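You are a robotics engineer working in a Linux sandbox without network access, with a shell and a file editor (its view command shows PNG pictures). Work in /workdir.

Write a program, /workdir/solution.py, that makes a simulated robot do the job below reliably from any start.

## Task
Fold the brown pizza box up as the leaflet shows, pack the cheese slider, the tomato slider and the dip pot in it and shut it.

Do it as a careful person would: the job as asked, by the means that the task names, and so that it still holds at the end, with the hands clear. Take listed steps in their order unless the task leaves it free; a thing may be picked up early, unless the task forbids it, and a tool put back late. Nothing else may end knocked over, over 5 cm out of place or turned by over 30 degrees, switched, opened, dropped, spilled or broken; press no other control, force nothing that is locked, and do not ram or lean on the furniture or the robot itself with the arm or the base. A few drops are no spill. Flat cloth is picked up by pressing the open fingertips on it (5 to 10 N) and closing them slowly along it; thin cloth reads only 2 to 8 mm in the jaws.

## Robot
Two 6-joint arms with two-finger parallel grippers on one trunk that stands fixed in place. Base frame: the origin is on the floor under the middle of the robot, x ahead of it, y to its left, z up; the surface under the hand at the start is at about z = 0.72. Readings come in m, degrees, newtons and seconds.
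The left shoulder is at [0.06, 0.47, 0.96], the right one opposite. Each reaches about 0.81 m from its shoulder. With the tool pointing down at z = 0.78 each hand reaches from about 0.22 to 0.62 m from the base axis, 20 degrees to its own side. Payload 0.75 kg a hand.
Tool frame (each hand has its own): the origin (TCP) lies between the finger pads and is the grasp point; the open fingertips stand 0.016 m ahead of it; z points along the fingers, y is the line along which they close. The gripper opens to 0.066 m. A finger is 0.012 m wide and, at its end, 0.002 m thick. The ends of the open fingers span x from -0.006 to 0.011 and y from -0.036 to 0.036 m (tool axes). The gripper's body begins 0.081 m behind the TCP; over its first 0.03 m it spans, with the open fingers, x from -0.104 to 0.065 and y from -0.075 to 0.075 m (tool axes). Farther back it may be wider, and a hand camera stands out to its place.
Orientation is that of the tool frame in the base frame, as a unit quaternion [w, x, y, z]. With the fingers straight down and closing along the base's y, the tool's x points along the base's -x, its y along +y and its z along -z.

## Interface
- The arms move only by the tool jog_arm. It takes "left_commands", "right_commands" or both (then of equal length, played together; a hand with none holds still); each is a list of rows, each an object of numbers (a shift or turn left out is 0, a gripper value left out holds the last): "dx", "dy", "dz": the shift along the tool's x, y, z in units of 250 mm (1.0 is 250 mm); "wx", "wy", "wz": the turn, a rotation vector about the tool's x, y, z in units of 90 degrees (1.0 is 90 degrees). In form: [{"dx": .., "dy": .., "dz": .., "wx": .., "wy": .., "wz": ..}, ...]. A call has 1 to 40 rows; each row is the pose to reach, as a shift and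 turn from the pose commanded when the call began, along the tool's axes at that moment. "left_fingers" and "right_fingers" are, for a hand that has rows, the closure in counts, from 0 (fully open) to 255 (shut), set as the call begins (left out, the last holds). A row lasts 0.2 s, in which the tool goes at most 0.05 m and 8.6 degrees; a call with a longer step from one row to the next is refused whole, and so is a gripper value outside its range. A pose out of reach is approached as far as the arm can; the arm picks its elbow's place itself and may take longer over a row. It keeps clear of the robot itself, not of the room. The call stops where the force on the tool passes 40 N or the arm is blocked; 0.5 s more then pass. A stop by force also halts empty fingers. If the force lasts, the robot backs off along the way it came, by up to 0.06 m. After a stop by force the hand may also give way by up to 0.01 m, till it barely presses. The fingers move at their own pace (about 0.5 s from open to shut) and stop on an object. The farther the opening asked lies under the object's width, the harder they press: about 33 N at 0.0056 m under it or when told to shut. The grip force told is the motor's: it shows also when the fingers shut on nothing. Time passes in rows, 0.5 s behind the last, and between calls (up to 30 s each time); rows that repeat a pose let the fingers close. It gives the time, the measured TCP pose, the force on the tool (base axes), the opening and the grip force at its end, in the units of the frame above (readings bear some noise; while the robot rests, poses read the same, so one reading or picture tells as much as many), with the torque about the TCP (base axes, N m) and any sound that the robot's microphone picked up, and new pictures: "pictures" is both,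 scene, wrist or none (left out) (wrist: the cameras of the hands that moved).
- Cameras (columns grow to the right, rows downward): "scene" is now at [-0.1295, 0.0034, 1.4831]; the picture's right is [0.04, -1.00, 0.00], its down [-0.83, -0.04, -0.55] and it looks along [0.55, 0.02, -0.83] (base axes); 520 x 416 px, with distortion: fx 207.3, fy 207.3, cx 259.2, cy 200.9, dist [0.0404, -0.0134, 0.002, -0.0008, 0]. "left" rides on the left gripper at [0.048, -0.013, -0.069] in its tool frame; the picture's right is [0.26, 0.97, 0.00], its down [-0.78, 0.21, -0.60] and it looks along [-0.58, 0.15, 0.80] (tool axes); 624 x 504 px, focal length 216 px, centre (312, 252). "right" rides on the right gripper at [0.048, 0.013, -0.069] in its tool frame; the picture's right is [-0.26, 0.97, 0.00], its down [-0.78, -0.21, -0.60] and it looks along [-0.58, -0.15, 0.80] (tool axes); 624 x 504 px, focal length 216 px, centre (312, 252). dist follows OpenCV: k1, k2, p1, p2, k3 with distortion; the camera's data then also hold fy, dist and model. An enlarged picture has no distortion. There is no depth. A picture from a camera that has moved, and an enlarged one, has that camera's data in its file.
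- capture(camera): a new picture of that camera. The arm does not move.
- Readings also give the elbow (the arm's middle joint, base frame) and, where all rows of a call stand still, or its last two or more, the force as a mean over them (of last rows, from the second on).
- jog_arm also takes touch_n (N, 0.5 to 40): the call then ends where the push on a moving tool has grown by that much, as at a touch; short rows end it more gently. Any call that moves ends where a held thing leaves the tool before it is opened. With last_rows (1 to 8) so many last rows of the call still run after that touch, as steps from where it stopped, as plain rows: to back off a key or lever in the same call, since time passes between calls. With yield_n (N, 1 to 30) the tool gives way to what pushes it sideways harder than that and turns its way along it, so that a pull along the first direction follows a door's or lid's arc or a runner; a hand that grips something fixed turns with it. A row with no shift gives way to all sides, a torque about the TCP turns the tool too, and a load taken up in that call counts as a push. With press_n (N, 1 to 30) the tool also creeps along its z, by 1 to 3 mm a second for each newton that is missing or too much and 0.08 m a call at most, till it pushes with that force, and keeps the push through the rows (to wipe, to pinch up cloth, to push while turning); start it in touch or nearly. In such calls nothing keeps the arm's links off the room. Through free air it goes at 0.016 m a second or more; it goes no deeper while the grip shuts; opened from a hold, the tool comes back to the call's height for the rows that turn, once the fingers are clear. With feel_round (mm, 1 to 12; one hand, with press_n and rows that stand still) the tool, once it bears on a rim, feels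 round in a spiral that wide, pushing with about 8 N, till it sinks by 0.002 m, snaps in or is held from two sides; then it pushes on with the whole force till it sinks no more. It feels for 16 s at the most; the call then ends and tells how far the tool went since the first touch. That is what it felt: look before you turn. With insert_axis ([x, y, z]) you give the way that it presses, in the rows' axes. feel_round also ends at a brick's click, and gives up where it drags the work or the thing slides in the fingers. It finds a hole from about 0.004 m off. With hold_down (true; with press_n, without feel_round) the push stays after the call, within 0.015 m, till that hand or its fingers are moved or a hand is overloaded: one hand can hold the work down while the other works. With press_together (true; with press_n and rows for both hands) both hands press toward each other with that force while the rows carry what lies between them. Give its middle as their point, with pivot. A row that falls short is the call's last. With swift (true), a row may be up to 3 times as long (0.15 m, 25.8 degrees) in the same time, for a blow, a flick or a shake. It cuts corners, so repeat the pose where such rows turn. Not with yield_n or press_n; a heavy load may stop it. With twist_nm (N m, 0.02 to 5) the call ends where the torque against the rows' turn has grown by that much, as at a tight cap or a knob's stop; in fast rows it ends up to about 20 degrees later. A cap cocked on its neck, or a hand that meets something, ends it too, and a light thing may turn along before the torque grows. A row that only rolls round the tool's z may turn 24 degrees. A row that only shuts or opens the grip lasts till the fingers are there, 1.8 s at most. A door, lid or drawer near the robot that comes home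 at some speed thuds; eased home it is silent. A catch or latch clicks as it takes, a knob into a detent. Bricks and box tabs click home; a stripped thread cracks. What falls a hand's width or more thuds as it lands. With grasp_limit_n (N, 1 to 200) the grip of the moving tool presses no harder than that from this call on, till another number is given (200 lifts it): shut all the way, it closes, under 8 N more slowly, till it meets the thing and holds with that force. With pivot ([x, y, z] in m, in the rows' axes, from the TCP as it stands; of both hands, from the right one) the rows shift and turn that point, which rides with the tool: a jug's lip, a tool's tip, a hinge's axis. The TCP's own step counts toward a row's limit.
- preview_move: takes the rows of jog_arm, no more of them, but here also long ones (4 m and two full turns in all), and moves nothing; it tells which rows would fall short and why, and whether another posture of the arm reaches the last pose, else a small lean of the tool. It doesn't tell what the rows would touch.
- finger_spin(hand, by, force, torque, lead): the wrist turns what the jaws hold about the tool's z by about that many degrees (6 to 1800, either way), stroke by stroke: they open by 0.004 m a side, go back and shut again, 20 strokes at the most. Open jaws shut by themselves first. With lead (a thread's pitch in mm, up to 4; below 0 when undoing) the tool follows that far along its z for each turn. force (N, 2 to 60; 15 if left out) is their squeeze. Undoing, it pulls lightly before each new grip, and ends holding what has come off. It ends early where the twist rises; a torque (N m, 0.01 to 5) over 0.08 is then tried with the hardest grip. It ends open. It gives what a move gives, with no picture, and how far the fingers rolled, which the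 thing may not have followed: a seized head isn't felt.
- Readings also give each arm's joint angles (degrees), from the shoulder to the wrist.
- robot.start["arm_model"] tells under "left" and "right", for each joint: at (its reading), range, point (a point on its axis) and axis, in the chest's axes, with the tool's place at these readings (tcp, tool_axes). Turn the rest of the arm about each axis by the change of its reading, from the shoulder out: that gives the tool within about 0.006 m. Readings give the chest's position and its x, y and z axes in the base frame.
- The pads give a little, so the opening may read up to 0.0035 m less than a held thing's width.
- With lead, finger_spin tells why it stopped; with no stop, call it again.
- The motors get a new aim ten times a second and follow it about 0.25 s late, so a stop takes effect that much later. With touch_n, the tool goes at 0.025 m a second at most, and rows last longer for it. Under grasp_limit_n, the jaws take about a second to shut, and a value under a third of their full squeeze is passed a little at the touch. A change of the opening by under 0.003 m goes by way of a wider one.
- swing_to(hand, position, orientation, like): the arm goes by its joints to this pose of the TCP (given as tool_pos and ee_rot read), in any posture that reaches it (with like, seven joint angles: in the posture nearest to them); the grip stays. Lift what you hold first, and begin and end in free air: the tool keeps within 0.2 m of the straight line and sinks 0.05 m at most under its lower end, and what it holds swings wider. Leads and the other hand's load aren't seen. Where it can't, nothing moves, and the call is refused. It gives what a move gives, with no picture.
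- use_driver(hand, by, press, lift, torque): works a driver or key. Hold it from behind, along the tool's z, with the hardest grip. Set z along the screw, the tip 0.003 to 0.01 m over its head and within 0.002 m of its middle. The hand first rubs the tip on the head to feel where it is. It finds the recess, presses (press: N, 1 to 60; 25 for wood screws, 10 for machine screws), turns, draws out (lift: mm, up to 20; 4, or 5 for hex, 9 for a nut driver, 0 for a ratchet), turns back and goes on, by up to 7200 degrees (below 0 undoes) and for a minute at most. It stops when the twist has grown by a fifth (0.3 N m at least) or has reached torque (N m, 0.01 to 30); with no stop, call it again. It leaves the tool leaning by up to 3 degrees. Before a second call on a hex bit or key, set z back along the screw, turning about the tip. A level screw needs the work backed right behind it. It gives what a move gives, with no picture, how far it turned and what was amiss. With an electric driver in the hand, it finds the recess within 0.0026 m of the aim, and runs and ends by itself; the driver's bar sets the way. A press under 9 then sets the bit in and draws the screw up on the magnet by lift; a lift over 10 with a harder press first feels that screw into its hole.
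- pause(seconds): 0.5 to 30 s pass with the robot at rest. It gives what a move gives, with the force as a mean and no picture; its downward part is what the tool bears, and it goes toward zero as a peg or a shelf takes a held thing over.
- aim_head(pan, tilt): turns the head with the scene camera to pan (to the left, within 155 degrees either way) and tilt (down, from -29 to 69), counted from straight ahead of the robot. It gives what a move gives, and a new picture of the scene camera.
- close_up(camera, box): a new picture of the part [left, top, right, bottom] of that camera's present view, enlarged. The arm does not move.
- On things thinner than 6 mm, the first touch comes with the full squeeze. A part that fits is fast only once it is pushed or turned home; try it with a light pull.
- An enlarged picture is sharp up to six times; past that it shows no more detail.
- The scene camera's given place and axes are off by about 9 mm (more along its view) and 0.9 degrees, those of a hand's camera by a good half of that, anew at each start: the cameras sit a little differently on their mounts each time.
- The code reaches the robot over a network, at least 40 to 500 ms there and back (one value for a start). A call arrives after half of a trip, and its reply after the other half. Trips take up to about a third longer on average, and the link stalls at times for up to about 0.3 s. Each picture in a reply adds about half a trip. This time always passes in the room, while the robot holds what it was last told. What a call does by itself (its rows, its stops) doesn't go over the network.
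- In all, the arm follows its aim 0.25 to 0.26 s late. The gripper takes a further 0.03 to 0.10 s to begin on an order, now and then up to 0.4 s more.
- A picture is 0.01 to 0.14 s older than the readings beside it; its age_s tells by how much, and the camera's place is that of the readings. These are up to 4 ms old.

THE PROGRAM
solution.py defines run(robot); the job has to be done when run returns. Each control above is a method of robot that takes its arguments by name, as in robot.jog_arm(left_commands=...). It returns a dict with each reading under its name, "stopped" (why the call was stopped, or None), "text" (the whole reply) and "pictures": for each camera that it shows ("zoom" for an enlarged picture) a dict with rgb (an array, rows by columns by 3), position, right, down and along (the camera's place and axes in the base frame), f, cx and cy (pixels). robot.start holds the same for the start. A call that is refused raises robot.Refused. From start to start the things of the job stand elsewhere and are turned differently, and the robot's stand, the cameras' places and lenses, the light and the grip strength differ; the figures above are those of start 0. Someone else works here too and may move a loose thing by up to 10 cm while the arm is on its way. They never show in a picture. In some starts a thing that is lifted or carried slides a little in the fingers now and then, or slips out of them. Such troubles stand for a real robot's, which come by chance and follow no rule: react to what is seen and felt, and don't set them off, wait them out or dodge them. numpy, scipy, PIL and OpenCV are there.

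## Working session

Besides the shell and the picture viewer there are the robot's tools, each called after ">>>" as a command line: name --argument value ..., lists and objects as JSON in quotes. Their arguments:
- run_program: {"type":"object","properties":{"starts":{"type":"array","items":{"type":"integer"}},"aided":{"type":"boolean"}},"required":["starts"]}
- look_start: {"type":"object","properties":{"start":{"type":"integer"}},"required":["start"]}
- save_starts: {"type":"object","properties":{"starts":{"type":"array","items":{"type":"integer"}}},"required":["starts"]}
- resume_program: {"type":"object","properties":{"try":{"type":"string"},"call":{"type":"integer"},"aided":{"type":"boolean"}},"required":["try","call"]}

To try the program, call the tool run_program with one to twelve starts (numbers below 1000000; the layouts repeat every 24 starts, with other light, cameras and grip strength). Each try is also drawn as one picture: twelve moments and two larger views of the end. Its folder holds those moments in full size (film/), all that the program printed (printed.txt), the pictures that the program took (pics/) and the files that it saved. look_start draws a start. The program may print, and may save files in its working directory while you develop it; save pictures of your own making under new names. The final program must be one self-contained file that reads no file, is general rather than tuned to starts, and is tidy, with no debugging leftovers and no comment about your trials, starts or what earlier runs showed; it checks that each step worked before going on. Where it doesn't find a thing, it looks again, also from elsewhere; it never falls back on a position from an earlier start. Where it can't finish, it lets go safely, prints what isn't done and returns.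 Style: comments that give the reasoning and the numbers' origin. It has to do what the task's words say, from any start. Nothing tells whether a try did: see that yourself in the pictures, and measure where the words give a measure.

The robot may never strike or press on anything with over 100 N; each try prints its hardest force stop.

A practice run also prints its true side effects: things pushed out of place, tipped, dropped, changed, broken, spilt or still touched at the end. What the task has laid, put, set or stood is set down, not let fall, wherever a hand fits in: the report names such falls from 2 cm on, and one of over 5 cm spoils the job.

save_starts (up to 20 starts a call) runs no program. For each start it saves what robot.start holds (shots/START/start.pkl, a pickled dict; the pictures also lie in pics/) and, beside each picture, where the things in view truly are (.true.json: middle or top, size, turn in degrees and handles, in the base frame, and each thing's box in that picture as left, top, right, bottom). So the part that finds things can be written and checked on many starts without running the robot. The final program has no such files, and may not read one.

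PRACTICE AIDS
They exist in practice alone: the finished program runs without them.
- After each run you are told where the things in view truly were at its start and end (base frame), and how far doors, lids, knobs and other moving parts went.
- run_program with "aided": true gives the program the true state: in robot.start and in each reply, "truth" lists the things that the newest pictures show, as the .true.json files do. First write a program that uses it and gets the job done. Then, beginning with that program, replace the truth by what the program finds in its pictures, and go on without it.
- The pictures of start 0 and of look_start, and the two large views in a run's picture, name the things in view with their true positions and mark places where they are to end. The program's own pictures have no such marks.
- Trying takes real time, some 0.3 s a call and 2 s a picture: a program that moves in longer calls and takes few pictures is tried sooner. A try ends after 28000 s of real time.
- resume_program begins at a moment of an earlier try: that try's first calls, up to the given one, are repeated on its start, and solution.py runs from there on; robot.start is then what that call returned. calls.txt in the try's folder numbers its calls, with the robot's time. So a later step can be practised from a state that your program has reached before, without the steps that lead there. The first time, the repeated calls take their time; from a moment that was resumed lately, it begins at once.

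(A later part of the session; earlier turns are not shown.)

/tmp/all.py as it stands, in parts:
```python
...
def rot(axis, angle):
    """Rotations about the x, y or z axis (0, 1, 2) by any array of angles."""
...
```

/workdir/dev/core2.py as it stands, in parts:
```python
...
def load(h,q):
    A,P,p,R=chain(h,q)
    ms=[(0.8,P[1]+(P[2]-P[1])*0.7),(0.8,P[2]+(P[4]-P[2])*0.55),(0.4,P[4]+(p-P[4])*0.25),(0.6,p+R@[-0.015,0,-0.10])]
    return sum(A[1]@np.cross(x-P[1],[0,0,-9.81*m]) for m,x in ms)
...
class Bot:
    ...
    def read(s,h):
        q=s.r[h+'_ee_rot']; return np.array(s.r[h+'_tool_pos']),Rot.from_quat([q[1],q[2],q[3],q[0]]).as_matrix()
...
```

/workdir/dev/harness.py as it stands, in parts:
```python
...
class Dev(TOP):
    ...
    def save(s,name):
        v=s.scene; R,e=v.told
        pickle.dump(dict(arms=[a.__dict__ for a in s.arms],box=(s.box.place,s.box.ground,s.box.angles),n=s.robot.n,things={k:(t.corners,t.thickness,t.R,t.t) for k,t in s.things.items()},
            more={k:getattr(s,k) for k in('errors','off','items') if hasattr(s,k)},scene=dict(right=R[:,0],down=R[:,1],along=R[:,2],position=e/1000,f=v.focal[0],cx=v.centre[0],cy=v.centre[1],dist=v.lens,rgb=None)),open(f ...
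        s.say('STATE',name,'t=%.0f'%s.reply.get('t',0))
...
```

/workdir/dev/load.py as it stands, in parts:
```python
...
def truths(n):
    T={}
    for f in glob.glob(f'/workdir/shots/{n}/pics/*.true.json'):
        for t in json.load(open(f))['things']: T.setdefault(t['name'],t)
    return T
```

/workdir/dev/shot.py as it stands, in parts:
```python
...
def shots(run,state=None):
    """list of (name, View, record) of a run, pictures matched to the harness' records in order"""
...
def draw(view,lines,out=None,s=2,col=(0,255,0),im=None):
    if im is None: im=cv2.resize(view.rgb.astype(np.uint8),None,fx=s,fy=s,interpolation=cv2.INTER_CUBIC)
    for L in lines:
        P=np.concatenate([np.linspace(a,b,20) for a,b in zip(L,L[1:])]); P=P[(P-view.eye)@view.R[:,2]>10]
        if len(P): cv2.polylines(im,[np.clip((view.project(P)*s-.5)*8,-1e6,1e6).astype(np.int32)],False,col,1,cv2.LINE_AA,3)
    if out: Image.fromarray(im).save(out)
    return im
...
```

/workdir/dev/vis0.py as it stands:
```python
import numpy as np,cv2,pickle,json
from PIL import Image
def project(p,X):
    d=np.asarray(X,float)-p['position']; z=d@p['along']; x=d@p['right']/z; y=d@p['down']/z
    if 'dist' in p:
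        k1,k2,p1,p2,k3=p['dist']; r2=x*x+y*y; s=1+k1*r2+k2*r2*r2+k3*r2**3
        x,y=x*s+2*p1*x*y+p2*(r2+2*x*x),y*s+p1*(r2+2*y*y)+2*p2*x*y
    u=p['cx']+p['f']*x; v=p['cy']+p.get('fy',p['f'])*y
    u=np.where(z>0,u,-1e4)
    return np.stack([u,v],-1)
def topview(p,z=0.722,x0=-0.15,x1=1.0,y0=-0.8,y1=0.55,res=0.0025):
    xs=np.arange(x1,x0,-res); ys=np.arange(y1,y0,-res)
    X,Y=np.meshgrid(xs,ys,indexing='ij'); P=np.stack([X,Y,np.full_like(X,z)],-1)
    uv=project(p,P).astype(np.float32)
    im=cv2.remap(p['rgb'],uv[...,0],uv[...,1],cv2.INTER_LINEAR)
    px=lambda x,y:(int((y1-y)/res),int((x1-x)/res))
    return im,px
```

```bash
cd /workdir; cat dev/harness.py dev/t1.py dev/mk.py dev/dry.py dev/crash.py dev/shot.py dev/feas.py dev/rec.py dev/mont.py
```

```text
import pickle, time
np.set_printoptions(precision=1, suppress=True, linewidth=200)
TRUE={'left side':'side-','right side':'side+','left front ear':'front ear-','right front ear':'front ear+','left back ear':'back ear-','right back ear':'back ear+','left lid wing':'wing-','right lid wing':'wing+','lid flap':'flap'}
SHORT=lambda k:''.join(w[0] for w in k.split()).upper()+k[-1]*(k[-1] in'+-')
class Counter:
    def __init__(s,robot,n=0): s._r=robot; s.start=robot.start; s.Refused=robot.Refused; s.n=n; s.known={}; s.fresh={}
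    def __getattr__(s,k):
        f=getattr(s._r,k)
        def g(**a):
            r=f(**a); s.n+=1; s.learn(r); return r
        return g
    def learn(s,r):
        s.last=r.get('truth')
        for t in r.get('truth') or []:
            k=t['name'].replace('brown pizza box','').strip() or 'base'; k=TRUE.get(k,k); s.known[k]=s.fresh[k]=t
def true_box(fresh,box):
    ang={k:t['now'] for k,t in fresh.items() if 'now' in t and k in PANELS}; b=box.folded(ang); P=[];Q=[]
    for k,t in fresh.items():
        if k=='base': P.append(b.at(0,0,1.5,'base')); Q.append(t['centre'])
        elif k in PANELS and k in('side+','side-','front wall','back wall','lid','flap'): P.append(b.crease(k).middle); Q.append(t['pivot'])
    if len(P)<3: return b,None
    P=np.array(P);Q=np.array(Q)*1000+[0,0,.5]; p=P[:,:2]-P[:,:2].mean(0); q=Q[:,:2]-Q[:,:2].mean(0)
    a=np.arctan2(np.sum(p[:,0]*q[:,1]-p[:,1]*q[:,0]),np.sum(p*q)); R=rot(2,a)[:2,:2]
    return b.moved(np.r_[Q[:,:2].mean(0)+R@(b.place[:2]-P[:,:2].mean(0)),b.place[2]+np.degrees(a)]),abs(Q[:,2]-P[:,2]).max()
def known_things(T):
    o={}
    for k in('cheese slider','tomato slider','dip pot'):
        if k in T: c=np.array(T[k]['centre'])*1000; o[k]=Slab([(28*cos(a),28*sin(a)) for a in range(0,360,45)],46,t=np.r_[c[:2],TABLE])
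    if 'pizza box leaflet' in T: c=np.array(T['pizza box leaflet']['centre'])*1000; yaw=T['pizza box leaflet']['yaw']
    else: c=np.array([420,-500,853.]); yaw=-135
    R=rot(2,np.radians(yaw))@rot(0,np.radians(54)); o['leaflet']=Slab(rectangle(-210,210,-164,164),2,R,c)
    return o
class Dev(TOP):
    def __init__(s,robot,state=None):
        s.log=open('log.txt','w'); s.rec=[]; s.shots=[]; s.off=np.zeros(3); s.fine=False
        c=Counter(robot); c.learn(robot.start)
        if state: c.start=state['stub']
        super().__init__(c)
        if state:
            for arm,d in zip(s.arms,state['arms']): arm.__dict__.update(d)
            s.box=Box(*state['box']); s.robot.n=state['n']; s.things={k:Slab(*v) for k,v in state['things'].items()}
            s.__dict__.update({{'shift':'off'}.get(k,k):v for k,v in state['more'].items()}); s.scene=View(state['scene'],None,None); s.scene.R,s.scene.eye=s.camera(s.scene,s.errors)
    def say(s,*a): print(s.robot.n,*a,file=s.log,flush=True)
    def save(s,name):
        v=s.scene; R,e=v.told
        pickle.dump(dict(arms=[a.__dict__ for a in s.arms],box=(s.box.place,s.box.ground,s.box.angles),n=s.robot.n,things={k:(t.corners,t.thickness,t.R,t.t) for k,t in s.things.items()},
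            more={k:getattr(s,k) for k in('errors','off','items') if hasattr(s,k)},scene=dict(right=R[:,0],down=R[:,1],along=R[:,2],position=e/1000,f=v.focal[0],cx=v.centre[0],cy=v.centre[1],dist=v.lens,rgb=None)),open(f'state_{name}.pkl','wb'))
        s.say('STATE',name,'t=%.0f'%s.reply.get('t',0))
    def take(s,r):
        for l in r['text'].split('\n'):
            if getattr(s,'reply',None) is not None and l and not l.startswith(('t:','left_','right_','chest','head pan','left joints allow','right joints allow','stops so far','picture','scene','left:','right:','truth','zoom')): s.say('|',l[:220])
        return super().take(r)
    def play(s,paths,gaps=None,**k):
        ok=super().play(paths,gaps,**k)
        for a in paths: s.rec.append((s.robot.n,a.name,a.q,a.measured(),a.sliding,a.force,np.array(s.reply[a.name+'_wrist_force']),a.sent,a.offsets))
        pickle.dump(s.rec,open('rec.pkl','wb')); return ok
    def view(s,picture,arm=None):
        v=super().view(picture,arm)
        s.shots.append(dict(n=s.robot.n,arm=arm and arm.name,pic={k:x for k,x in picture.items() if k!='rgb'},read=[a.read for a in s.arms],gaps=[a.gap for a in s.arms],errors=s.errors,box=s.box and (s.box.place,s.box.ground,s.box.angles),truth=s.robot.last))
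        pickle.dump(s.shots,open('shots.pkl','wb')); return v
    def note(s,what,*a):
        if what=='team':
            sc,w,h=a
            if w is None: s.say('team none'); return
            d=lambda p:f"{p.arm.name[0]} {p.score:.0f} at {s.local(p.tips[0])[:2].round()} z {(s.box.axes()@p.R.reshape(-1,3,3)[-1][:,2])[:2].round(2).tolist()} q {np.degrees(p.q[0]).round()}"
            s.say(f'team {sc:.0f} apart {arm_to_arm(w.balls[:,None],h.balls).min():.0f}:',d(w),'|',d(h))
        else: s.say(what,*a)
    def local(s,p): return s.box.axes()@(p-s.box.at(0,0,0))
    def show(s,arm,tag=''):
        p=arm.pose(arm.measured())[0]; A=s.box.axes()
        s.say(' ',tag,arm.name[0],'tip',s.local(p),'err',A@(p-arm.pose()[0]),'ff',A@arm.force,'F',A@s.reply[arm.name+'_wrist_force'],'gap %.1f'%s.opening(arm),'grip',s.reply[arm.name+'_grip_force'])
    def tell(s,tag=''):
        b,dz=true_box(s.robot.fresh,s.box)
        s.say('   T',tag,b.place+s.off,'' if dz is None or dz<2.5 else f'dz {dz:.0f}',' '.join(f"{SHORT(k)}={t['now']:.0f}" for k,t in sorted(s.robot.fresh.items()) if abs(t.get('now',0))>0.5))
        return b
    def peek(s,tag='',cam='scene'):
        s.robot.fresh={}; s.robot.capture(camera=cam); return s.tell(tag)
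    def trace(s,arm,name,ways):
        if not s.fine: s.move(arm,*ways,rest=1); s.show(arm,name); return
        s.show(arm,'start')
        for k in range(0,len(ways),s.fine):
            s.robot.fresh={}; s.move(arm,*ways[k:k+s.fine],pictures='scene'); s.show(arm,'%s=%s'%(name,s.robot.fresh.get(name,{}).get('now')))
    def look(s,angles={}):
        s.box=s.box.folded(angles); s.robot.fresh={}
        for a in s.arms: s.hand_view(a)
        s.zoom_view(s.box.at(0,0,20,'base') if s.box.ground=='base' else s.box.at(-200,0))
        b=s.tell('look'); s.box=b.moved(b.place+s.off)
    def begin(s):
        s.scene=s.view(s.robot.start['pictures']['scene']); s.box=find_blank(s.scene); s.things=known_things(s.robot.known)
        s.say('found',s.box.place); s.robot.fresh={}; share=s.calibrate(); b,_=true_box(s.robot.fresh,s.box); s.off=s.box.place-b.place
        s.things=known_things(s.robot.known); s.say('cal share %.2f'%share,s.box.place,'off truth',s.off,list(s.things))
        for e in(s.errors[:12],s.errors[12:24]): s.say(e*np.r_[[57.3]*9,[1]*3])
        s.save('cal')
_init=View.__init__
def _vi(s,p,arm,balls): _init(s,p if p['rgb'] is not None else dict(p,rgb=np.zeros((416,520,3),np.uint8)),arm,balls)
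View.__init__=_vi
def AB(a,b,h=45): return np.array([(a+b)/2**.5,(a-b)/2**.5,h])
def run(robot):
    d=Dev(robot,STATE)
    try: test(d)
    except Exception as e:
        import traceback; d.say(traceback.format_exc()[-900:])
    d.say('END t=%.0f'%d.reply.get('t',0))
def test(d):
    if not STATE: d.begin()
    for k in range(3):
        e=d.box.place-AB(85,355)
        if norm(e[:2])<8 and abs(e[2])<3: break
        d.drag(AB(85,355)); d.look()
    d.save('placed')
    d.fine=6
    d.raise_panel('side-',79,6,dwell=10); d.save('side1')
    d.shift(AB(92,378,44),['side-']); d.look()
    d.raise_panel('side+',79,6,dwell=10); d.save('side2')
    d.shift(AB(92,405),['side-','side+']); d.look()
    d.fine=0
    for e in('front ear+','front ear-','back ear-','back ear+'): d.turn_ear(e)
    d.save('ears')
import sys,glob,pickle,base64,re
# mk.py test.py [state.pkl]
s=''.join(open(f).read() for f in sorted(glob.glob('/workdir/src/[a-y]_*.py')))
top=re.findall(r'^class (\w+)\((?:Watcher|Folder|Packer|Closer|Mover)\)',s,re.M)[-1]
s+=f'TOP={top}\n'+open('/workdir/dev/harness.py').read()+open(sys.argv[1]).read()
if len(sys.argv)>2:
    st=pickle.load(open(sys.argv[2],'rb')); stub=pickle.load(open('/workdir/shots/1/start.pkl','rb')); stub.pop('arm_model'); stub['text']=''
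    for p in stub['pictures'].values(): p['rgb']=None
    st['stub']=stub
    s+="\nimport base64\nSTATE=pickle.loads(base64.b64decode('%s'))\n"%base64.b64encode(pickle.dumps(st)).decode(); print('resume call',pickle.load(open(sys.argv[2],'rb'))['n'])
else: s+='\nSTATE=None\n'
open('/workdir/solution.py','w').write(s)
# kinematic dry run of solution.py on a layout: dry.py layout
import sys,os,glob,json
exec(compile(open('/workdir/solution.py').read(),'/workdir/solution.py','exec'))
os.makedirs('/tmp/dry',exist_ok=True); os.chdir('/tmp/dry')
class Fake:
    Refused=RuntimeError
    def __init__(s,n): s.start=pickle.load(open(f'/workdir/shots/{n}/start.pkl','rb'))
    def pause(s,**k): return s.start
class Dry(Dev):
    t=0
    def say(s,*a): print(*a)
    def take(s,r):
        if getattr(s,'reply',None) is None: super().take(r)
    def play(s,paths,gaps=None,**k):
        for a,g in (gaps or {}).items(): a.gap=g
        n=max(map(len,paths.values())); s.t+=0.2*n+0.9
        B={a:a.balls(np.array([q for q,_ in (paths[a]+paths[a][-1:]*n)[:n]] if a in paths else [a.q]*n)) for a in s.arms}
        c=min(clearance(B[a],s.room()).min() for a in paths); m=arm_to_arm(*B.values()).min()
        if not min(c,m)>8: print('   CLOSE room %.0f arms %.0f'%(c,m),[a.name for a in paths],sys._getframe(2).f_code.co_name,sys._getframe(3).f_code.co_name)
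        for a,p in paths.items(): a.q,a.force=p[-1]; a.read=a.q
        return True
    def look(s,angles={}): s.box=s.box.folded(angles); s.t+=2
    def show(s,*a): pass
    def peek(s,*a,**k): return s.box
    def save(s,n): print('--',n,'t=%.0f'%s.t,'cpu %.0f'%time.process_time())
    def hand_view(s,a): pass
    def zoom_view(s,*a): pass
    def begin(s):
        s.box=Box([*np.array(T['brown pizza box']['centre'][:2])*1000,T['brown pizza box']['yaw']-90]); s.things=known_things(T)
        for arm in s.arms:
            for tip,R in s.viewpoints(arm,6): s.fly(arm,tip,R)
            s.park(arm)
        s.save('cal')
for n in map(int,sys.argv[1:]):
    T={}
    for f in glob.glob(f'/workdir/shots/{n}/pics/*.true.json'):
        for t in json.load(open(f))['things']: T.setdefault(t['name'],t)
    print('== layout',n); d=Dry(Fake(n))
    try: test(d)
    except GiveUp as e: print('GIVEUP',e)
# runs solution.py against an ideal kinematic robot, to catch crashes before a remote run
import sys,os,pickle,copy
src=open('/workdir/solution.py').read(); G={}; exec(compile(src,'/workdir/solution.py','exec'),G); globals().update(G)
os.makedirs('/tmp/dry',exist_ok=True); os.chdir('/tmp/dry')
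class Ideal:
    Refused=RuntimeError
    def __init__(s):
        s.start=pickle.load(open('/workdir/shots/%s/start.pkl'%(sys.argv[1] if len(sys.argv)>1 else 1),'rb')); s.r=dict(s.start,text='',truth=[]); s.arms={h:Arm(h) for h in('left','right')}; s.pose={}
        for k,h in enumerate(s.arms):
            w,x,y,z=s.r[h+'_ee_rot']; s.put(h,*(STATE['arms'][k]['sent'] if STATE else (np.array(s.r[h+'_tool_pos'])*1000,Rotation.from_quat([x,y,z,w]).as_matrix())))
    def put(s,h,p,R):
        s.pose[h]=p,R; a=s.arms[h]; q=a.solve(p+R@TIP,R)
        if not np.isfinite(q).all(): print('command out of reach',h); return
        s.r[h+'_tool_pos']=list(p/1000); s.r[h+'_ee_rot']=list(np.roll(Rotation.from_matrix(R).as_quat(),1)); s.r[h+'_joint angles']=list(np.insert(np.degrees(q*a.signs),2,0))
    def jog_arm(s,**k):
        for h in s.arms:
            if h+'_commands' in k:
                c=k[h+'_commands'][-1]; p,R=s.pose[h]; s.put(h,p+R@[c['dx'],c['dy'],c['dz']]*250,R@turn(np.array([c['wx'],c['wy'],c['wz']])*np.pi/2))
            if h+'_fingers' in k: s.r[h+'_finger_gap']=np.interp(k[h+'_fingers'],[0,80,160,255],[.066,.045,.024,0])
        s.r['t']+=0.9+0.2*max(len(k.get(h+'_commands',[])) for h in s.arms); return dict(s.r)
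    def pause(s,seconds): s.r['t']+=seconds; return dict(s.r)
    def aim_head(s,**k): return dict(s.r)
    def capture(s,camera): return dict(s.r)
    def close_up(s,camera,box): return dict(s.r,pictures={'zoom':s.start['pictures']['scene']})
G['Dev'].look=lambda s,angles={},*a,**k: setattr(s,'box',s.box.folded(angles))
G['run'](Ideal()); L=open('log.txt').read().split('\n'); print('\n'.join(l[:200] for l in L[-int(os.environ.get('N',12)):]))
exec(open('/workdir/dev/feas.py').read())
def shots(run,state=None):
    """list of (name, View, record) of a run, pictures matched to the harness' records in order"""
    run=glob.glob(f'/workdir/runs/{run}*')[0]; S=pickle.load(open(run+'/shots.pkl','rb')); files=sorted(glob.glob(run+'/pics/*.png'),key=lambda f:int(f.split('/')[-1].split('_')[0]))
    meta=[(f,json.load(open(f[:-4]+'.json'))) for f in files if os.path.exists(f[:-4]+'.json')]; w=F(Still(1)); out=[]; k=0
    st=sorted(glob.glob(run+'/state_*.pkl')) or [state]
    if st[0]:
        for a,d in zip(w.arms,pickle.load(open(st[0],'rb'))['arms']): a.mount=d['mount']
    for r in S:
        j=next((j for j in range(k,len(meta)) if np.allclose(meta[j][1]['position'],r['pic']['position'],atol=3e-4) and abs(meta[j][1]['f']-r['pic']['f'])<0.6 and np.allclose(meta[j][1]['along'],r['pic']['along'],atol=2e-3) and abs(meta[j][1]['cx']-r['pic']['cx'])<1),None)
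        if j is None: continue
        k=j+1; w.errors=r['errors']
        for a,q,g in zip(w.arms,r['read'],r['gaps']): a.read,a.gap,a.offsets=q,g,w.arm_errors(a,w.errors)[:6]
        out.append((meta[j][0].split('/')[-1][:-4],w.view(dict(r['pic'],rgb=np.array(Image.open(meta[j][0]).convert('RGB'))),{'left':w.left,'right':w.right}.get(r['arm'])),r))
    return w,out
def draw(view,lines,out=None,s=2,col=(0,255,0),im=None):
    if im is None: im=cv2.resize(view.rgb.astype(np.uint8),None,fx=s,fy=s,interpolation=cv2.INTER_CUBIC)
    for L in lines:
        P=np.concatenate([np.linspace(a,b,20) for a,b in zip(L,L[1:])]); P=P[(P-view.eye)@view.R[:,2]>10]
        if len(P): cv2.polylines(im,[np.clip((view.project(P)*s-.5)*8,-1e6,1e6).astype(np.int32)],False,col,1,cv2.LINE_AA,3)
    if out: Image.fromarray(im).save(out)
    return im
def wire(box): return [sl.world(np.c_[np.r_[sl.corners,sl.corners[:1]],np.full(len(sl.corners)+1,CARD)]) for sl in box.slabs.values()]
import os
exec(open('/workdir/dev/load.py').read())
TOP=[v for k,v in list(globals().items()) if isinstance(v,type) and issubclass(v,Mover)][-1]
def AB(a,b,h=45): return np.array([(a+b)/2**.5,(a-b)/2**.5,h])
class F(TOP):
    def note(s,w,*a): s.noted=a
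def mk(n=0):
    f=F(Still(n)); T=truths(n); src=open('/workdir/dev/harness.py').read(); exec(src[src.index('def known_things'):src.index('class Dev')],globals()); f.things=known_things(T); return f
import sys
exec(open('/workdir/dev/load.py').read())
R=pickle.load(open(sys.argv[1]+'/rec.pkl','rb')); A={h:Arm(h) for h in('left','right')}
for n,h,q,m,sl,F,f,sent,off in R:
    if int(sys.argv[2])<=n<=int(sys.argv[3]):
        a=A[h]; p=a.pose(m)[0]; qc=a.solve(sent[0]+sent[1]@TIP,sent[1])+off
        print(n,h[0],(p-[0,0,720]).round(),'err',p-a.pose(q)[0],'ff',F.round(),'F',f.round(),'lag*K',(qc-m)*STIFFNESS,'s',''.join('-0+'[int(round(x))+1] for x in sl))
import sys,numpy as np
from PIL import Image,ImageDraw
def mont(files,out,cols=3,w=None):
    ims=[Image.open(f).convert('RGB') for f in files]
    W=w or max(i.width for i in ims); ims=[i.resize((W,int(i.height*W/i.width)),Image.LANCZOS) for i in ims]; H=max(i.height for i in ims)
    rows=(len(ims)+cols-1)//cols
    M=Image.new('RGB',(W*cols,H*rows))
    for k,(i,f) in enumerate(zip(ims,files)):
        ImageDraw.Draw(i).text((3,3),f.split('/')[-1],fill=(255,0,255))
        M.paste(i,(k%cols*W,k//cols*H))
    M.save(out)
if __name__=='__main__':
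    mont(sys.argv[4:],sys.argv[1],int(sys.argv[2]),int(sys.argv[3]) or None)
```

View /workdir/start0/pics/000_scene.png

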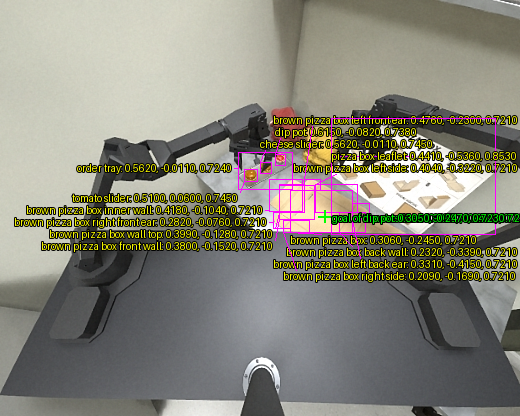

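```bash
cd /workdir; ls runs | tail -8; ls runs/029*/ runs/029*/pics | head -80; cat runs/029*/log.txt | cut -c1-220; ls v pics | head -60
```

```text
022_start1
023_start1
024_start1
025_start1
026_start1
027_start1
028_start1
029_start1
runs/029_start1/:
calls.txt
film
film.png
log.txt
pics
printed.txt
rec.pkl
shots.pkl
solution.py
state_placed.pkl
state_side1.pkl

runs/029_start1/pics:
072_zoom.json
072_zoom.png
084_left.json
084_left.png
085_right.json
085_right.png
086_zoom.json
086_zoom.png
099_left.json
099_left.png
100_right.json
100_right.png
101_zoom.json
101_zoom.png
110_scene.json
110_scene.png
111_scene.json
111_scene.png
116_scene.json
116_scene.png
117_scene.json
117_scene.png
118_scene.json
118_scene.png
119_scene.json
119_scene.png
123_left.json
123_left.png
124_right.json
124_right.png
125_zoom.json
125_zoom.png
135_left.json
135_left.png
136_right.json
136_right.png
137_zoom.json
137_zoom.png
146_scene.json
146_scene.png
147_scene.json
147_scene.png
152_scene.json
152_scene.png
153_scene.json
153_scene.png
154_scene.json
154_scene.png
155_scene.json
155_scene.png
158_left.json
158_left.png
159_right.json
159_right.png
161_zoom.json
161_zoom.png
165_scene.json
165_scene.png
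166_scene.json
166_scene.png
171_scene.json
171_scene.png
172_scene.json
172_scene.png
173_scene.json
173_scene.png
51 team 91 apart 119: l 30 at [175.  75.] z [-0.13, -0.25] q [-59.  48.  80.  -3.  36.  76.] | r 31 at [-75. -40.] z [-0.12, 0.14] q [  37.   27.  126.   10.   37. -119.]
63    T look [ 302.6 -189.8   50.9]  
63 team 92 apart 155: l 30 at [120. 130.] z [-0.27, -0.0] q [-60.  50.  76. -19.  50.  58.] | r 31 at [-120. -130.] z [-0.06, 0.11] q [  19.   25.  129.    6.   33. -106.]
75    T look [ 306.5 -189.2   47.6]  
75 STATE placed t=154
75 team 71 apart 39: r 15 at [  70. -140.] z [-0.26, 0.22] q [ 27.  42.  91.  12.  48. -17.] | l 26 at [90. 44.] z [-0.01, -0.55] q [-69.  54.  73.  33.  25. 130.]
81   start r tip [  80.  -129.6    4. ] err [1.  3.8 0.8] ff [-0.   9.5 -5. ] F [ -2.1 -14.    3.3] gap 42.1 grip 6.4
82   side-=12.5 r tip [  75.7 -126.5   15.5] err [ 0.9  4.  -2.2] ff [-0.   9.5 -1.2] F [  6.5 -15.1  -4.7] gap 42.1 grip 6.7
83   side-=30.4 r tip [  75.2 -120.7   31.4] err [ 0.5  3.1 -2.3] ff [ 0.   9.  -3.6] F [  5.7 -13.5  -2. ] gap 41.6 grip 5.7
87   start r tip [  69.8 -126.1    7.1] err [-0.2  4.7  1.1] ff [ 0.   6.  -5.6] F [ 4.9 -9.5  8.2] gap 40.8 grip 2.7
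88   side-=30.1 r tip [  68.2 -119.2   24.9] err [-1.8  2.1 -3.5] ff [ 0.   4.4 -0.8] F [ 6.4 -6.6 -5.4] gap 40.8 grip 2.9
89   side-=66.7 r tip [ 68.7 -92.9  45.9] err [-1.3  2.3  0.4] ff [0.  2.9 1.1] F [ 6.1 -6.4 -2.5] gap 40.6 grip 1.7
90   side-=108.5 r tip [ 69.7 -60.9  47.9] err [-0.3  7.3 -0.5] ff [ 0.   4.2 -1. ] F [ 4.3 -6.2 -3.5] gap 40.6 grip 2.3
91   side-=136.9 r tip [ 70.4 -42.2  38. ] err [0.4 3.5 2.2] ff [ 0.   3.6 -4. ] F [-0.5 -5.2  6.8] gap 40.3 grip 1.4
96    T look [ 303.5 -186.5   46.8]  S-=83
97 STATE side1 t=218
107    T look [ 330.5 -202.3   44.2]  S-=83
107 team 65 apart 31: l 11 at [ 70. 140.] z [-0.24, -0.25] q [-70.  55.  65.   8.  53.  49.] | r 23 at [ 50. -43.] z [0.18, 0.29] q [ 29.  36. 107.  34.  36.  70.]
113   start l tip [101.4 107.1  17.4] err [ 22.4 -26.4  13.8] ff [-0.  -9.5 -5. ] F [-0.9 -2.1 -2.2] gap 40.0 grip 0.0
114   side+=0.1 l tip [ 85.2 110.4  36.9] err [ 10.4 -20.1  18.7] ff [ 0.  -9.5 -1.2] F [-0.6 -0.6 -2.4] gap 40.0 grip 0.0
115   side+=0.1 l tip [ 97.7 103.9  47.1] err [ 23.  -20.1  12.8] ff [ 0.  -9.  -3.6] F [ 0.6  0.9 -2.4] gap 40.0 grip 0.1
119   start l tip [ 70.6 131.7   7. ] err [0.6 0.9 0.6] ff [-0.  -6.  -5.6] F [ 1.  16.5  1.3] gap 41.3 grip 5.1
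120   side+=1.0 l tip [ 78.8 113.4  30.5] err [ 8.8 -7.8  1.6] ff [-0.  -4.4 -0.8] F [ 1.3  2.8 -0.2] gap 40.0 grip 0.0
121   side+=1.0 l tip [76.4 88.1 50.2] err [ 6.4 -6.9  4.1] ff [-0.  -2.9  1.1] F [2.2 7.5 1.3] gap 40.0 grip 0.1
122   side+=1.0 l tip [79.6 60.6 50.9] err [ 9.6 -7.6  2. ] ff [ 0.  -4.2 -1. ] F [2.1 8.5 0.8] gap 40.0 grip 0.1
123   side+=1.0 l tip [81.4 41.6 31.1] err [11.4 -4.2 -5.3] ff [-0.  -3.6 -4. ] F [ 2.7 10.2  1.5] gap 40.0 grip 0.1
128    T look [ 330.5 -201.8   44.4]  S+=1 S-=83
131   start l tip [ 80.  131.6   4.6] err [ 1.1 -1.9  1. ] ff [-0.  -9.5 -5. ] F [ 4.8 26.1  1.7] gap 42.4 grip 7.8
132   side+=7.6 l tip [ 75.9 130.3  11.1] err [ 1.2 -0.2 -7.2] ff [-0.  -9.5 -1.2] F [ 0.3  8.7 -5.7] gap 41.3 grip 4.4
133   side+=18.7 l tip [ 78.8 128.1  21.3] err [  4.2   4.1 -12.9] ff [ 0.  -9.  -3.6] F [-1.4  9.7 -4.8] gap 41.3 grip 4.2
137   start l tip [ 73.3 130.7   8.1] err [ 3.4 -0.   1.6] ff [-0.  -6.  -5.6] F [-1.7  8.  -0.2] gap 40.8 grip 3.1
138   side+=18.6 l tip [ 72.8 127.9  21.2] err [ 2.9  6.7 -7.7] ff [ 0.  -4.4 -0.8] F [ 2.5 11.6 -1.9] gap 41.1 grip 3.1
139   side+=63.4 l tip [66.6 96.4 47.1] err [-3.3  1.4  1. ] ff [-0.  -2.9  1.1] F [ 1.6 12.3  2. ] gap 40.8 grip 2.1
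140   side+=87.5 l tip [66.5 74.7 48.4] err [-3.4  6.4 -0.4] ff [-0.  -4.2 -1. ] F [ 3.4 22.   7.2] gap 41.9 grip 5.3
141 | stopped in row 5 (left hand): the force on the tool passed its limit at 40 N (the readings are from after the stop); the commanded pose is now the measured one
141   side+=81.9 l tip [64.6 73.  30.9] err [0. 0. 0.] ff [0. 0. 0.] F [-1.7 -5.9 -0.9] gap 44.7 grip 1.2
146    T look [ 342.3 -215.5   40.8]  BE+=-5 S+=47 S-=82
149   start l tip [ 72.2 110.9  34.2] err [ 1.1 -1.8 -1.3] ff [ 0.  -1.1 -1.2] F [1.9 7.4 1.3] gap 40.3 grip 0.0
150   side+=71.6 l tip [72.8 85.  47.8] err [ 1.7 -3.7 -0.5] ff [ 0.  -2.6  0.6] F [ 2.1 10.8  0.1] gap 40.6 grip 1.3
151   side+=72.4 l tip [79.8 53.7 56.1] err [ 8.6 -8.6  8.9] ff [-0.  -4.2 -1.7] F [ 3.8 17.9  1.8] gap 40.6 grip 0.9
151 43, in run
    try: test(d)
         ~~~~^^^
  File "solution.py", line 1257, in test
    d.raise_panel('side+',79,6,dwell=10); d.save('side2')
    ~~~~~~~~~~~~~^^^^^^^^^^^^^^^^^^^^^^^
  File "solution.py", line 1077, in raise_panel
    self.trace(arm, name, [Way(tip, R, force) for _, tip, force in steps])
    ~~~~~~~~~~^^^^^^^^^^^^^^^^^^^^^^^^^^^^^^^^^^^^^^^^^^^^^^^^^^^^^^^^^^^^
  File "solution.py", line 1225, in trace
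    s.robot.fresh={}; s.move(arm,*ways[k:k+s.fine],pictures='scene'); s.show(arm,'%s=%s'%(name,s.robot.fresh.get(name,{}).get('now')))
                      ~~~~~~^^^^^^^^^^^^^^^^^^^^^^^^^^^^^^^^^^^^^^^^
  File "solution.py", line 449, in move
    rows = self.straight(arm, ways or [Way(*arm.pose(), arm.force)])
  File "solution.py", line 442, in straight
    raise GiveUp(f'the {arm.name} arm cannot follow its path')
<run_path>.GiveUp: the left arm cannot follow its path

151 END t=353
pics:

v:
m.png
scenes0.png
scenes1.png
z0.png
z1.png
z2.png
z3.png
z4.png
z5.png
z6.png
z7.png
```

View /workdir/runs/029_start1/film.png

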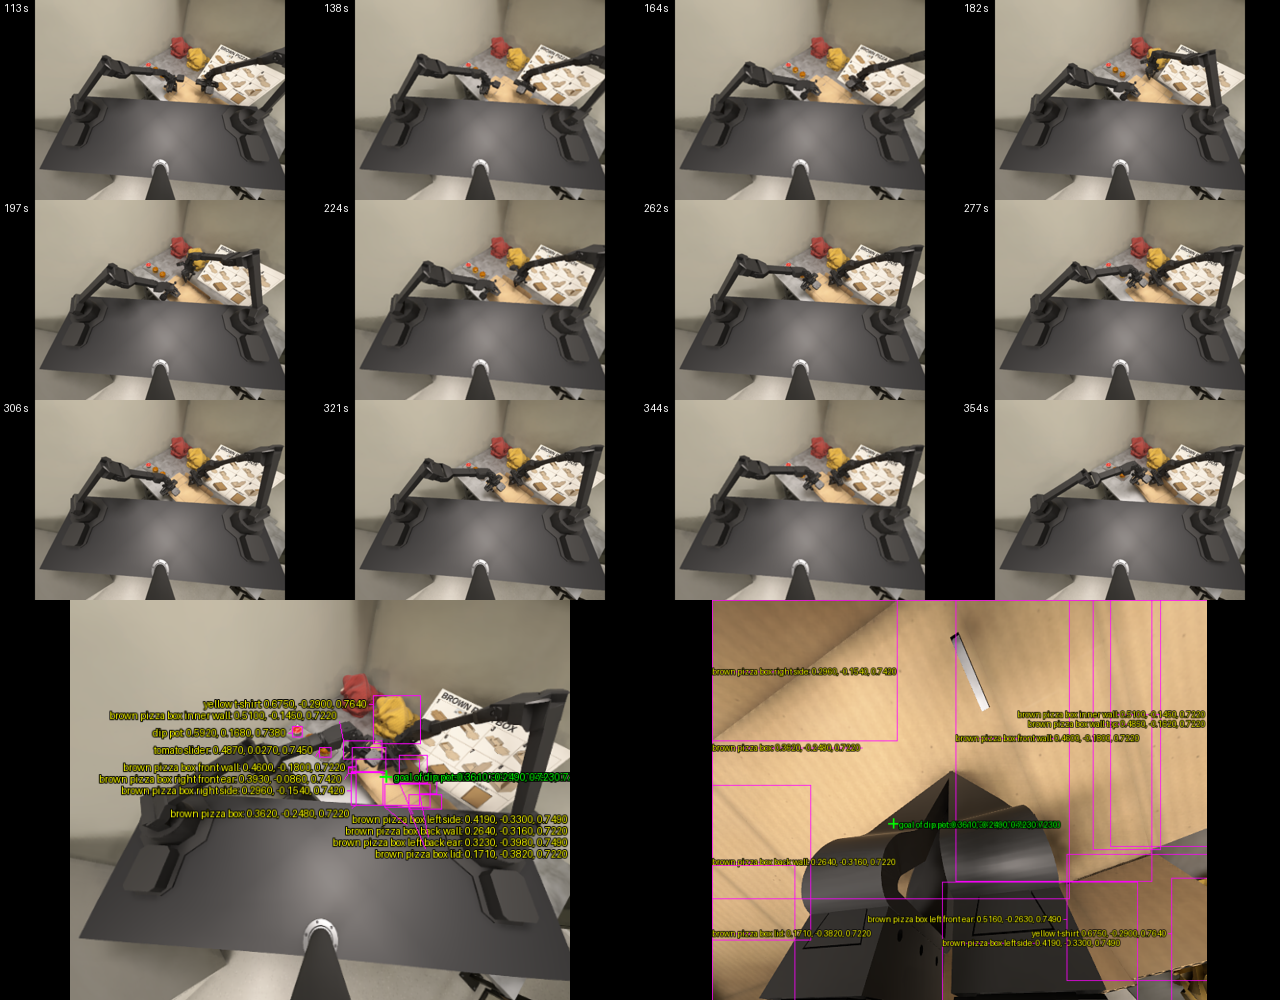

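```bash
cd /workdir; cat > /tmp/p.py <<'E'
exec(open('/workdir/dev/shot.py').read())
w,S=shots('029')
print([n for n,_,_ in S])
for n,v,r in S:
    if n.endswith('left') and int(n[:3])>150:
        im=None
        for z,c in((833,(0,255,0)),(775,(255,0,0)),(765,(0,0,255)),(755,(255,255,0))):
            im=draw(v,[np.array([[170,-500,z],[170,500,z]],float)],col=c,im=im)
        Image.fromarray(im).save('/tmp/%s.png'%n); print(n,v.eye)
E
python3 /tmp/p.py; ls v
```

```text
['084_left', '085_right', '086_zoom', '099_left', '100_right', '101_zoom', '123_left', '124_right', '125_zoom', '135_left', '136_right', '137_zoom', '158_left', '159_right', '161_zoom', '177_left', '178_right', '179_zoom']
158_left [345.6   1.1 875.8]
177_left [344.2   3.7 888.9]
m.png
scenes0.png
scenes1.png
z0.png
z1.png
z2.png
z3.png
z4.png
z5.png
z6.png
z7.png
```

View /tmp/177_left.png

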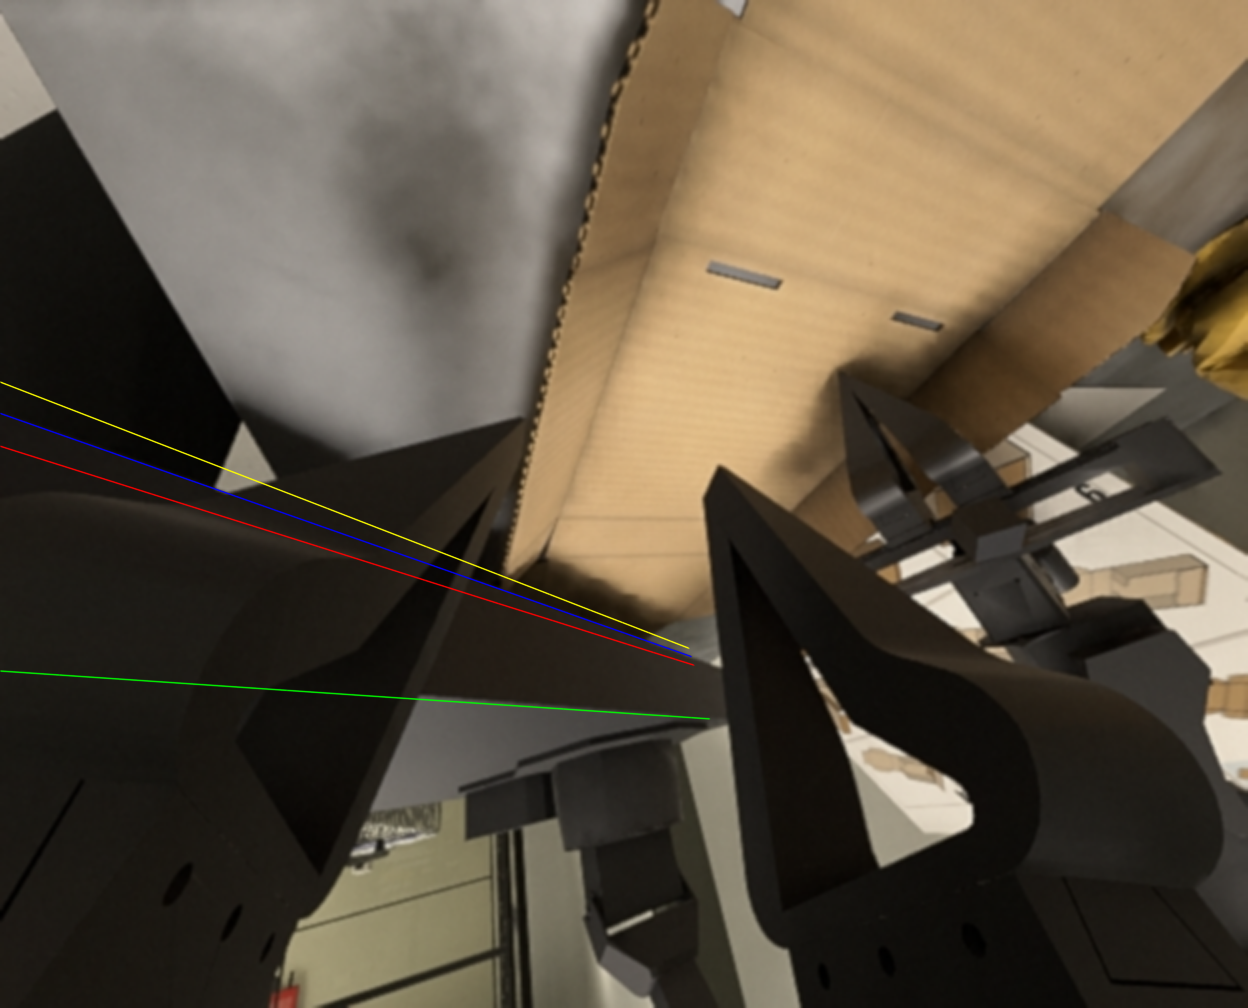

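```bash
cd /workdir; cat dev/load.py dev/lay.py; python3 - <<'E'
exec(open('/workdir/dev/load.py').read())
T=truths(0)
for k,t in T.items():
    if 'pizza box ' not in k or 'leaf' in k: print(k,{a:b for a,b in t.items() if a not in('name','box')})
E
```

```text
import glob,pickle,json,sys,time
_src=''.join(open(f).read() for f in sorted(glob.glob('/workdir/src/[a-y]_*.py')))
open('/tmp/all.py','w').write(_src); exec(compile(_src,'/tmp/all.py','exec'))
np.set_printoptions(precision=1,suppress=True,linewidth=170)
from PIL import Image
class Still:
    def __init__(s,n): s.start=pickle.load(open(f'/workdir/shots/{n}/start.pkl','rb'))
def truths(n):
    T={}
    for f in glob.glob(f'/workdir/shots/{n}/pics/*.true.json'):
        for t in json.load(open(f))['things']: T.setdefault(t['name'],t)
    return T
import sys; sys.path.insert(0,'/workdir/dev')
from vis0 import *
import glob
L={}
tiles=[]
for s in range(24):
    T={}
    for f in glob.glob(f'shots/{s}/pics/*.true.json'):
        d=json.load(open(f)); d=d if isinstance(d,list) else d.get('things',d)
        for t in d: T.setdefault(t['name'],t)
    st=pickle.load(open(f'shots/{s}/start.pkl','rb')); p=st['pictures']['scene']
    im,px=topview(p,x0=0.1,x1=0.85,y0=-0.65,y1=0.4,res=0.0033)
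    im=im.copy()
    for x in np.arange(0.2,0.85,0.1): cv2.line(im,px(x,-0.65),px(x,0.4),(0,120,255),1)
    for y in np.arange(-0.6,0.4,0.1): cv2.line(im,px(0.1,y),px(0.85,y),(255,0,0) if abs(y)<0.01 else (0,120,255),1)
    cv2.putText(im,str(s),(5,20),0,0.7,(255,255,0),2); tiles.append(im)
    b=T['brown pizza box']; c=T['cheese slider']; lf=T.get('pizza box leaflet')
    L[s]=dict(box=(*b['centre'][:2],b['yaw']-90),cheese=c['centre'][:2],tom=T['tomato slider']['centre'][:2],pot=T['dip pot']['centre'][:2],leaf=None if lf is None else (*lf['centre'][:2],lf['yaw']))
    print(s,L[s])
pickle.dump(L,open('dev/layouts.pkl','wb'))
M=np.vstack([np.hstack(tiles[i:i+6]) for i in range(0,24,6)]); Image.fromarray(M).save('v/m.png'); print(M.shape)
brown pizza box {'centre': [0.306, -0.245, 0.721], 'size': [0.193, 0.183, 0.003], 'yaw': 142.0, 'tilt': 0, 'foot_top_z': [0.72, 0.723]}
cheese slider {'centre': [0.562, -0.011, 0.745], 'size': [0.055, 0.055, 0.042], 'yaw': 36.0, 'tilt': 0, 'foot_top_z': [0.724, 0.766]}
tomato slider {'centre': [0.51, 0.06, 0.745], 'size': [0.055, 0.055, 0.042], 'yaw': 76.0, 'tilt': 0, 'foot_top_z': [0.724, 0.766]}
dip pot {'centre': [0.615, -0.082, 0.738], 'size': [0.052, 0.052, 0.028], 'yaw': 36.0, 'tilt': 0, 'foot_top_z': [0.724, 0.752]}
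order tray {'centre': [0.562, -0.011, 0.724], 'size': [0.1, 0.27, 0.009], 'yaw': 36.0, 'tilt': 0, 'foot_top_z': [0.72, 0.729]}
pizza box leaflet {'centre': [0.441, -0.536, 0.853], 'size': [0.42, 0.193, 0.265], 'yaw': -138.0, 'tilt': 0, 'foot_top_z': [0.72, 0.985]}
```

```bash
cd /workdir; python3 - <<'E'
exec(open('/workdir/dev/load.py').read())
ab=lambda c:np.array([c[0]+c[1],c[0]-c[1]])*1000/2**.5
for n in range(24):
    T=truths(n); b=T['brown pizza box']; t=T.get('order tray'); l=T.get('pizza box leaflet')
    s=f"{n:2d} box {ab(b['centre']).round()} h{b['yaw']-90:4.0f}"
    if t:
        R=rot(2,np.radians(t['yaw']))[:2,:2]; C=np.array([ab((np.array(t['centre'][:2])+R@[x,y])) for x in(-.05,.05) for y in(-.135,.135)]); C=C[np.argsort(C[:,0])[:2]]; C=C[np.argsort(C[:,1])]
        s+=f" tray yaw {t['yaw']:5.0f} near corners {C[0].round()} {C[1].round()}"
    if l:
        R=rot(2,np.radians(l['yaw']))[:2,:2]; C=np.array([ab((np.array(l['centre'][:2])+R@[x,-.0965])) for x in(.21,-.21)]); s+=f" leaf foot {C[0].round()} {C[1].round()}"
    s+=' '+' '.join(k[:3]+str(ab(v['centre']).round()) for k,v in T.items() if 'pizza' not in k and k not in('order tray','dip pot','cheese slider','tomato slider'))
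    print(s)
E
```

```text
 0 box [ 43. 390.] h  52 tray yaw    36 near corners [361. 264.] [319. 531.] leaf foot [-272.  583.] [148. 605.] 
 1 box [ 49. 359.] h  59 tray yaw   143 near corners [309. 282.] [323. 381.] leaf foot [-289.  567.] [130. 538.] 
 2 box [192. 371.] h  45 tray yaw    39 near corners [499. 167.] [471. 436.] 
 3 box [130. 342.] h  20 tray yaw    77 near corners [518. 157.] [433. 210.] 
 4 box [ 74. 392.] h  12 tray yaw   141 near corners [344. 322.] [355. 422.] leaf foot [-204.  588.] [214. 624.] 
 5 box [197. 348.] h  43 
 6 box [ 62. 383.] h  41 tray yaw   143 near corners [331. 278.] [345. 377.] 
 7 box [ 69. 407.] h  51 leaf foot [-271.  576.] [149. 562.] yel[272. 682.]
 8 box [142. 375.] h  23 leaf foot [-169.  586.] [250. 616.] 
 9 box [ 64. 382.] h  43 tray yaw   -14 near corners [305. 317.] [356. 403.] leaf foot [-269.  609.] [151. 587.] 
10 box [122. 462.] h  29 tray yaw   -43 near corners [341. 208.] [345. 308.] 
11 box [ 79. 334.] h  70 tray yaw    -6 near corners [303. 388.] [366. 465.] 
12 box [126. 413.] h  33 leaf foot [-237.  619.] [182. 597.] 
13 box [161. 412.] h  37 
14 box [116. 348.] h  50 leaf foot [-167.  601.] [252. 579.] 
15 box [155. 373.] h  40 
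16 box [162. 441.] h  39 
17 box [ 34. 368.] h  14 tray yaw  -109 near corners [381. 153.] [291. 197.] leaf foot [-265.  634.] [154. 612.] yel[272. 682.]
18 box [122. 375.] h  20 leaf foot [-173.  567.] [247. 567.] 
19 box [ 89. 409.] h  11 tray yaw   -32 near corners [306. 227.] [329. 324.] 
20 box [ 57. 406.] h  24 tray yaw   -45 near corners [312. 343.] [312. 443.] leaf foot [-262.  580.] [156. 624.] 
21 box [ 66. 390.] h  13 tray yaw   167 near corners [310. 308.] [363. 393.] yel[272. 682.]
22 box [ 48. 356.] h  42 tray yaw   -84 near corners [349. 161.] [286. 239.] leaf foot [-255.  560.] [161. 619.] 
23 box [ 89. 413.] h  45 tray yaw  -171 near corners [316. 406.] [397. 465.] leaf foot [-267.  562.] [153. 576.] 
```

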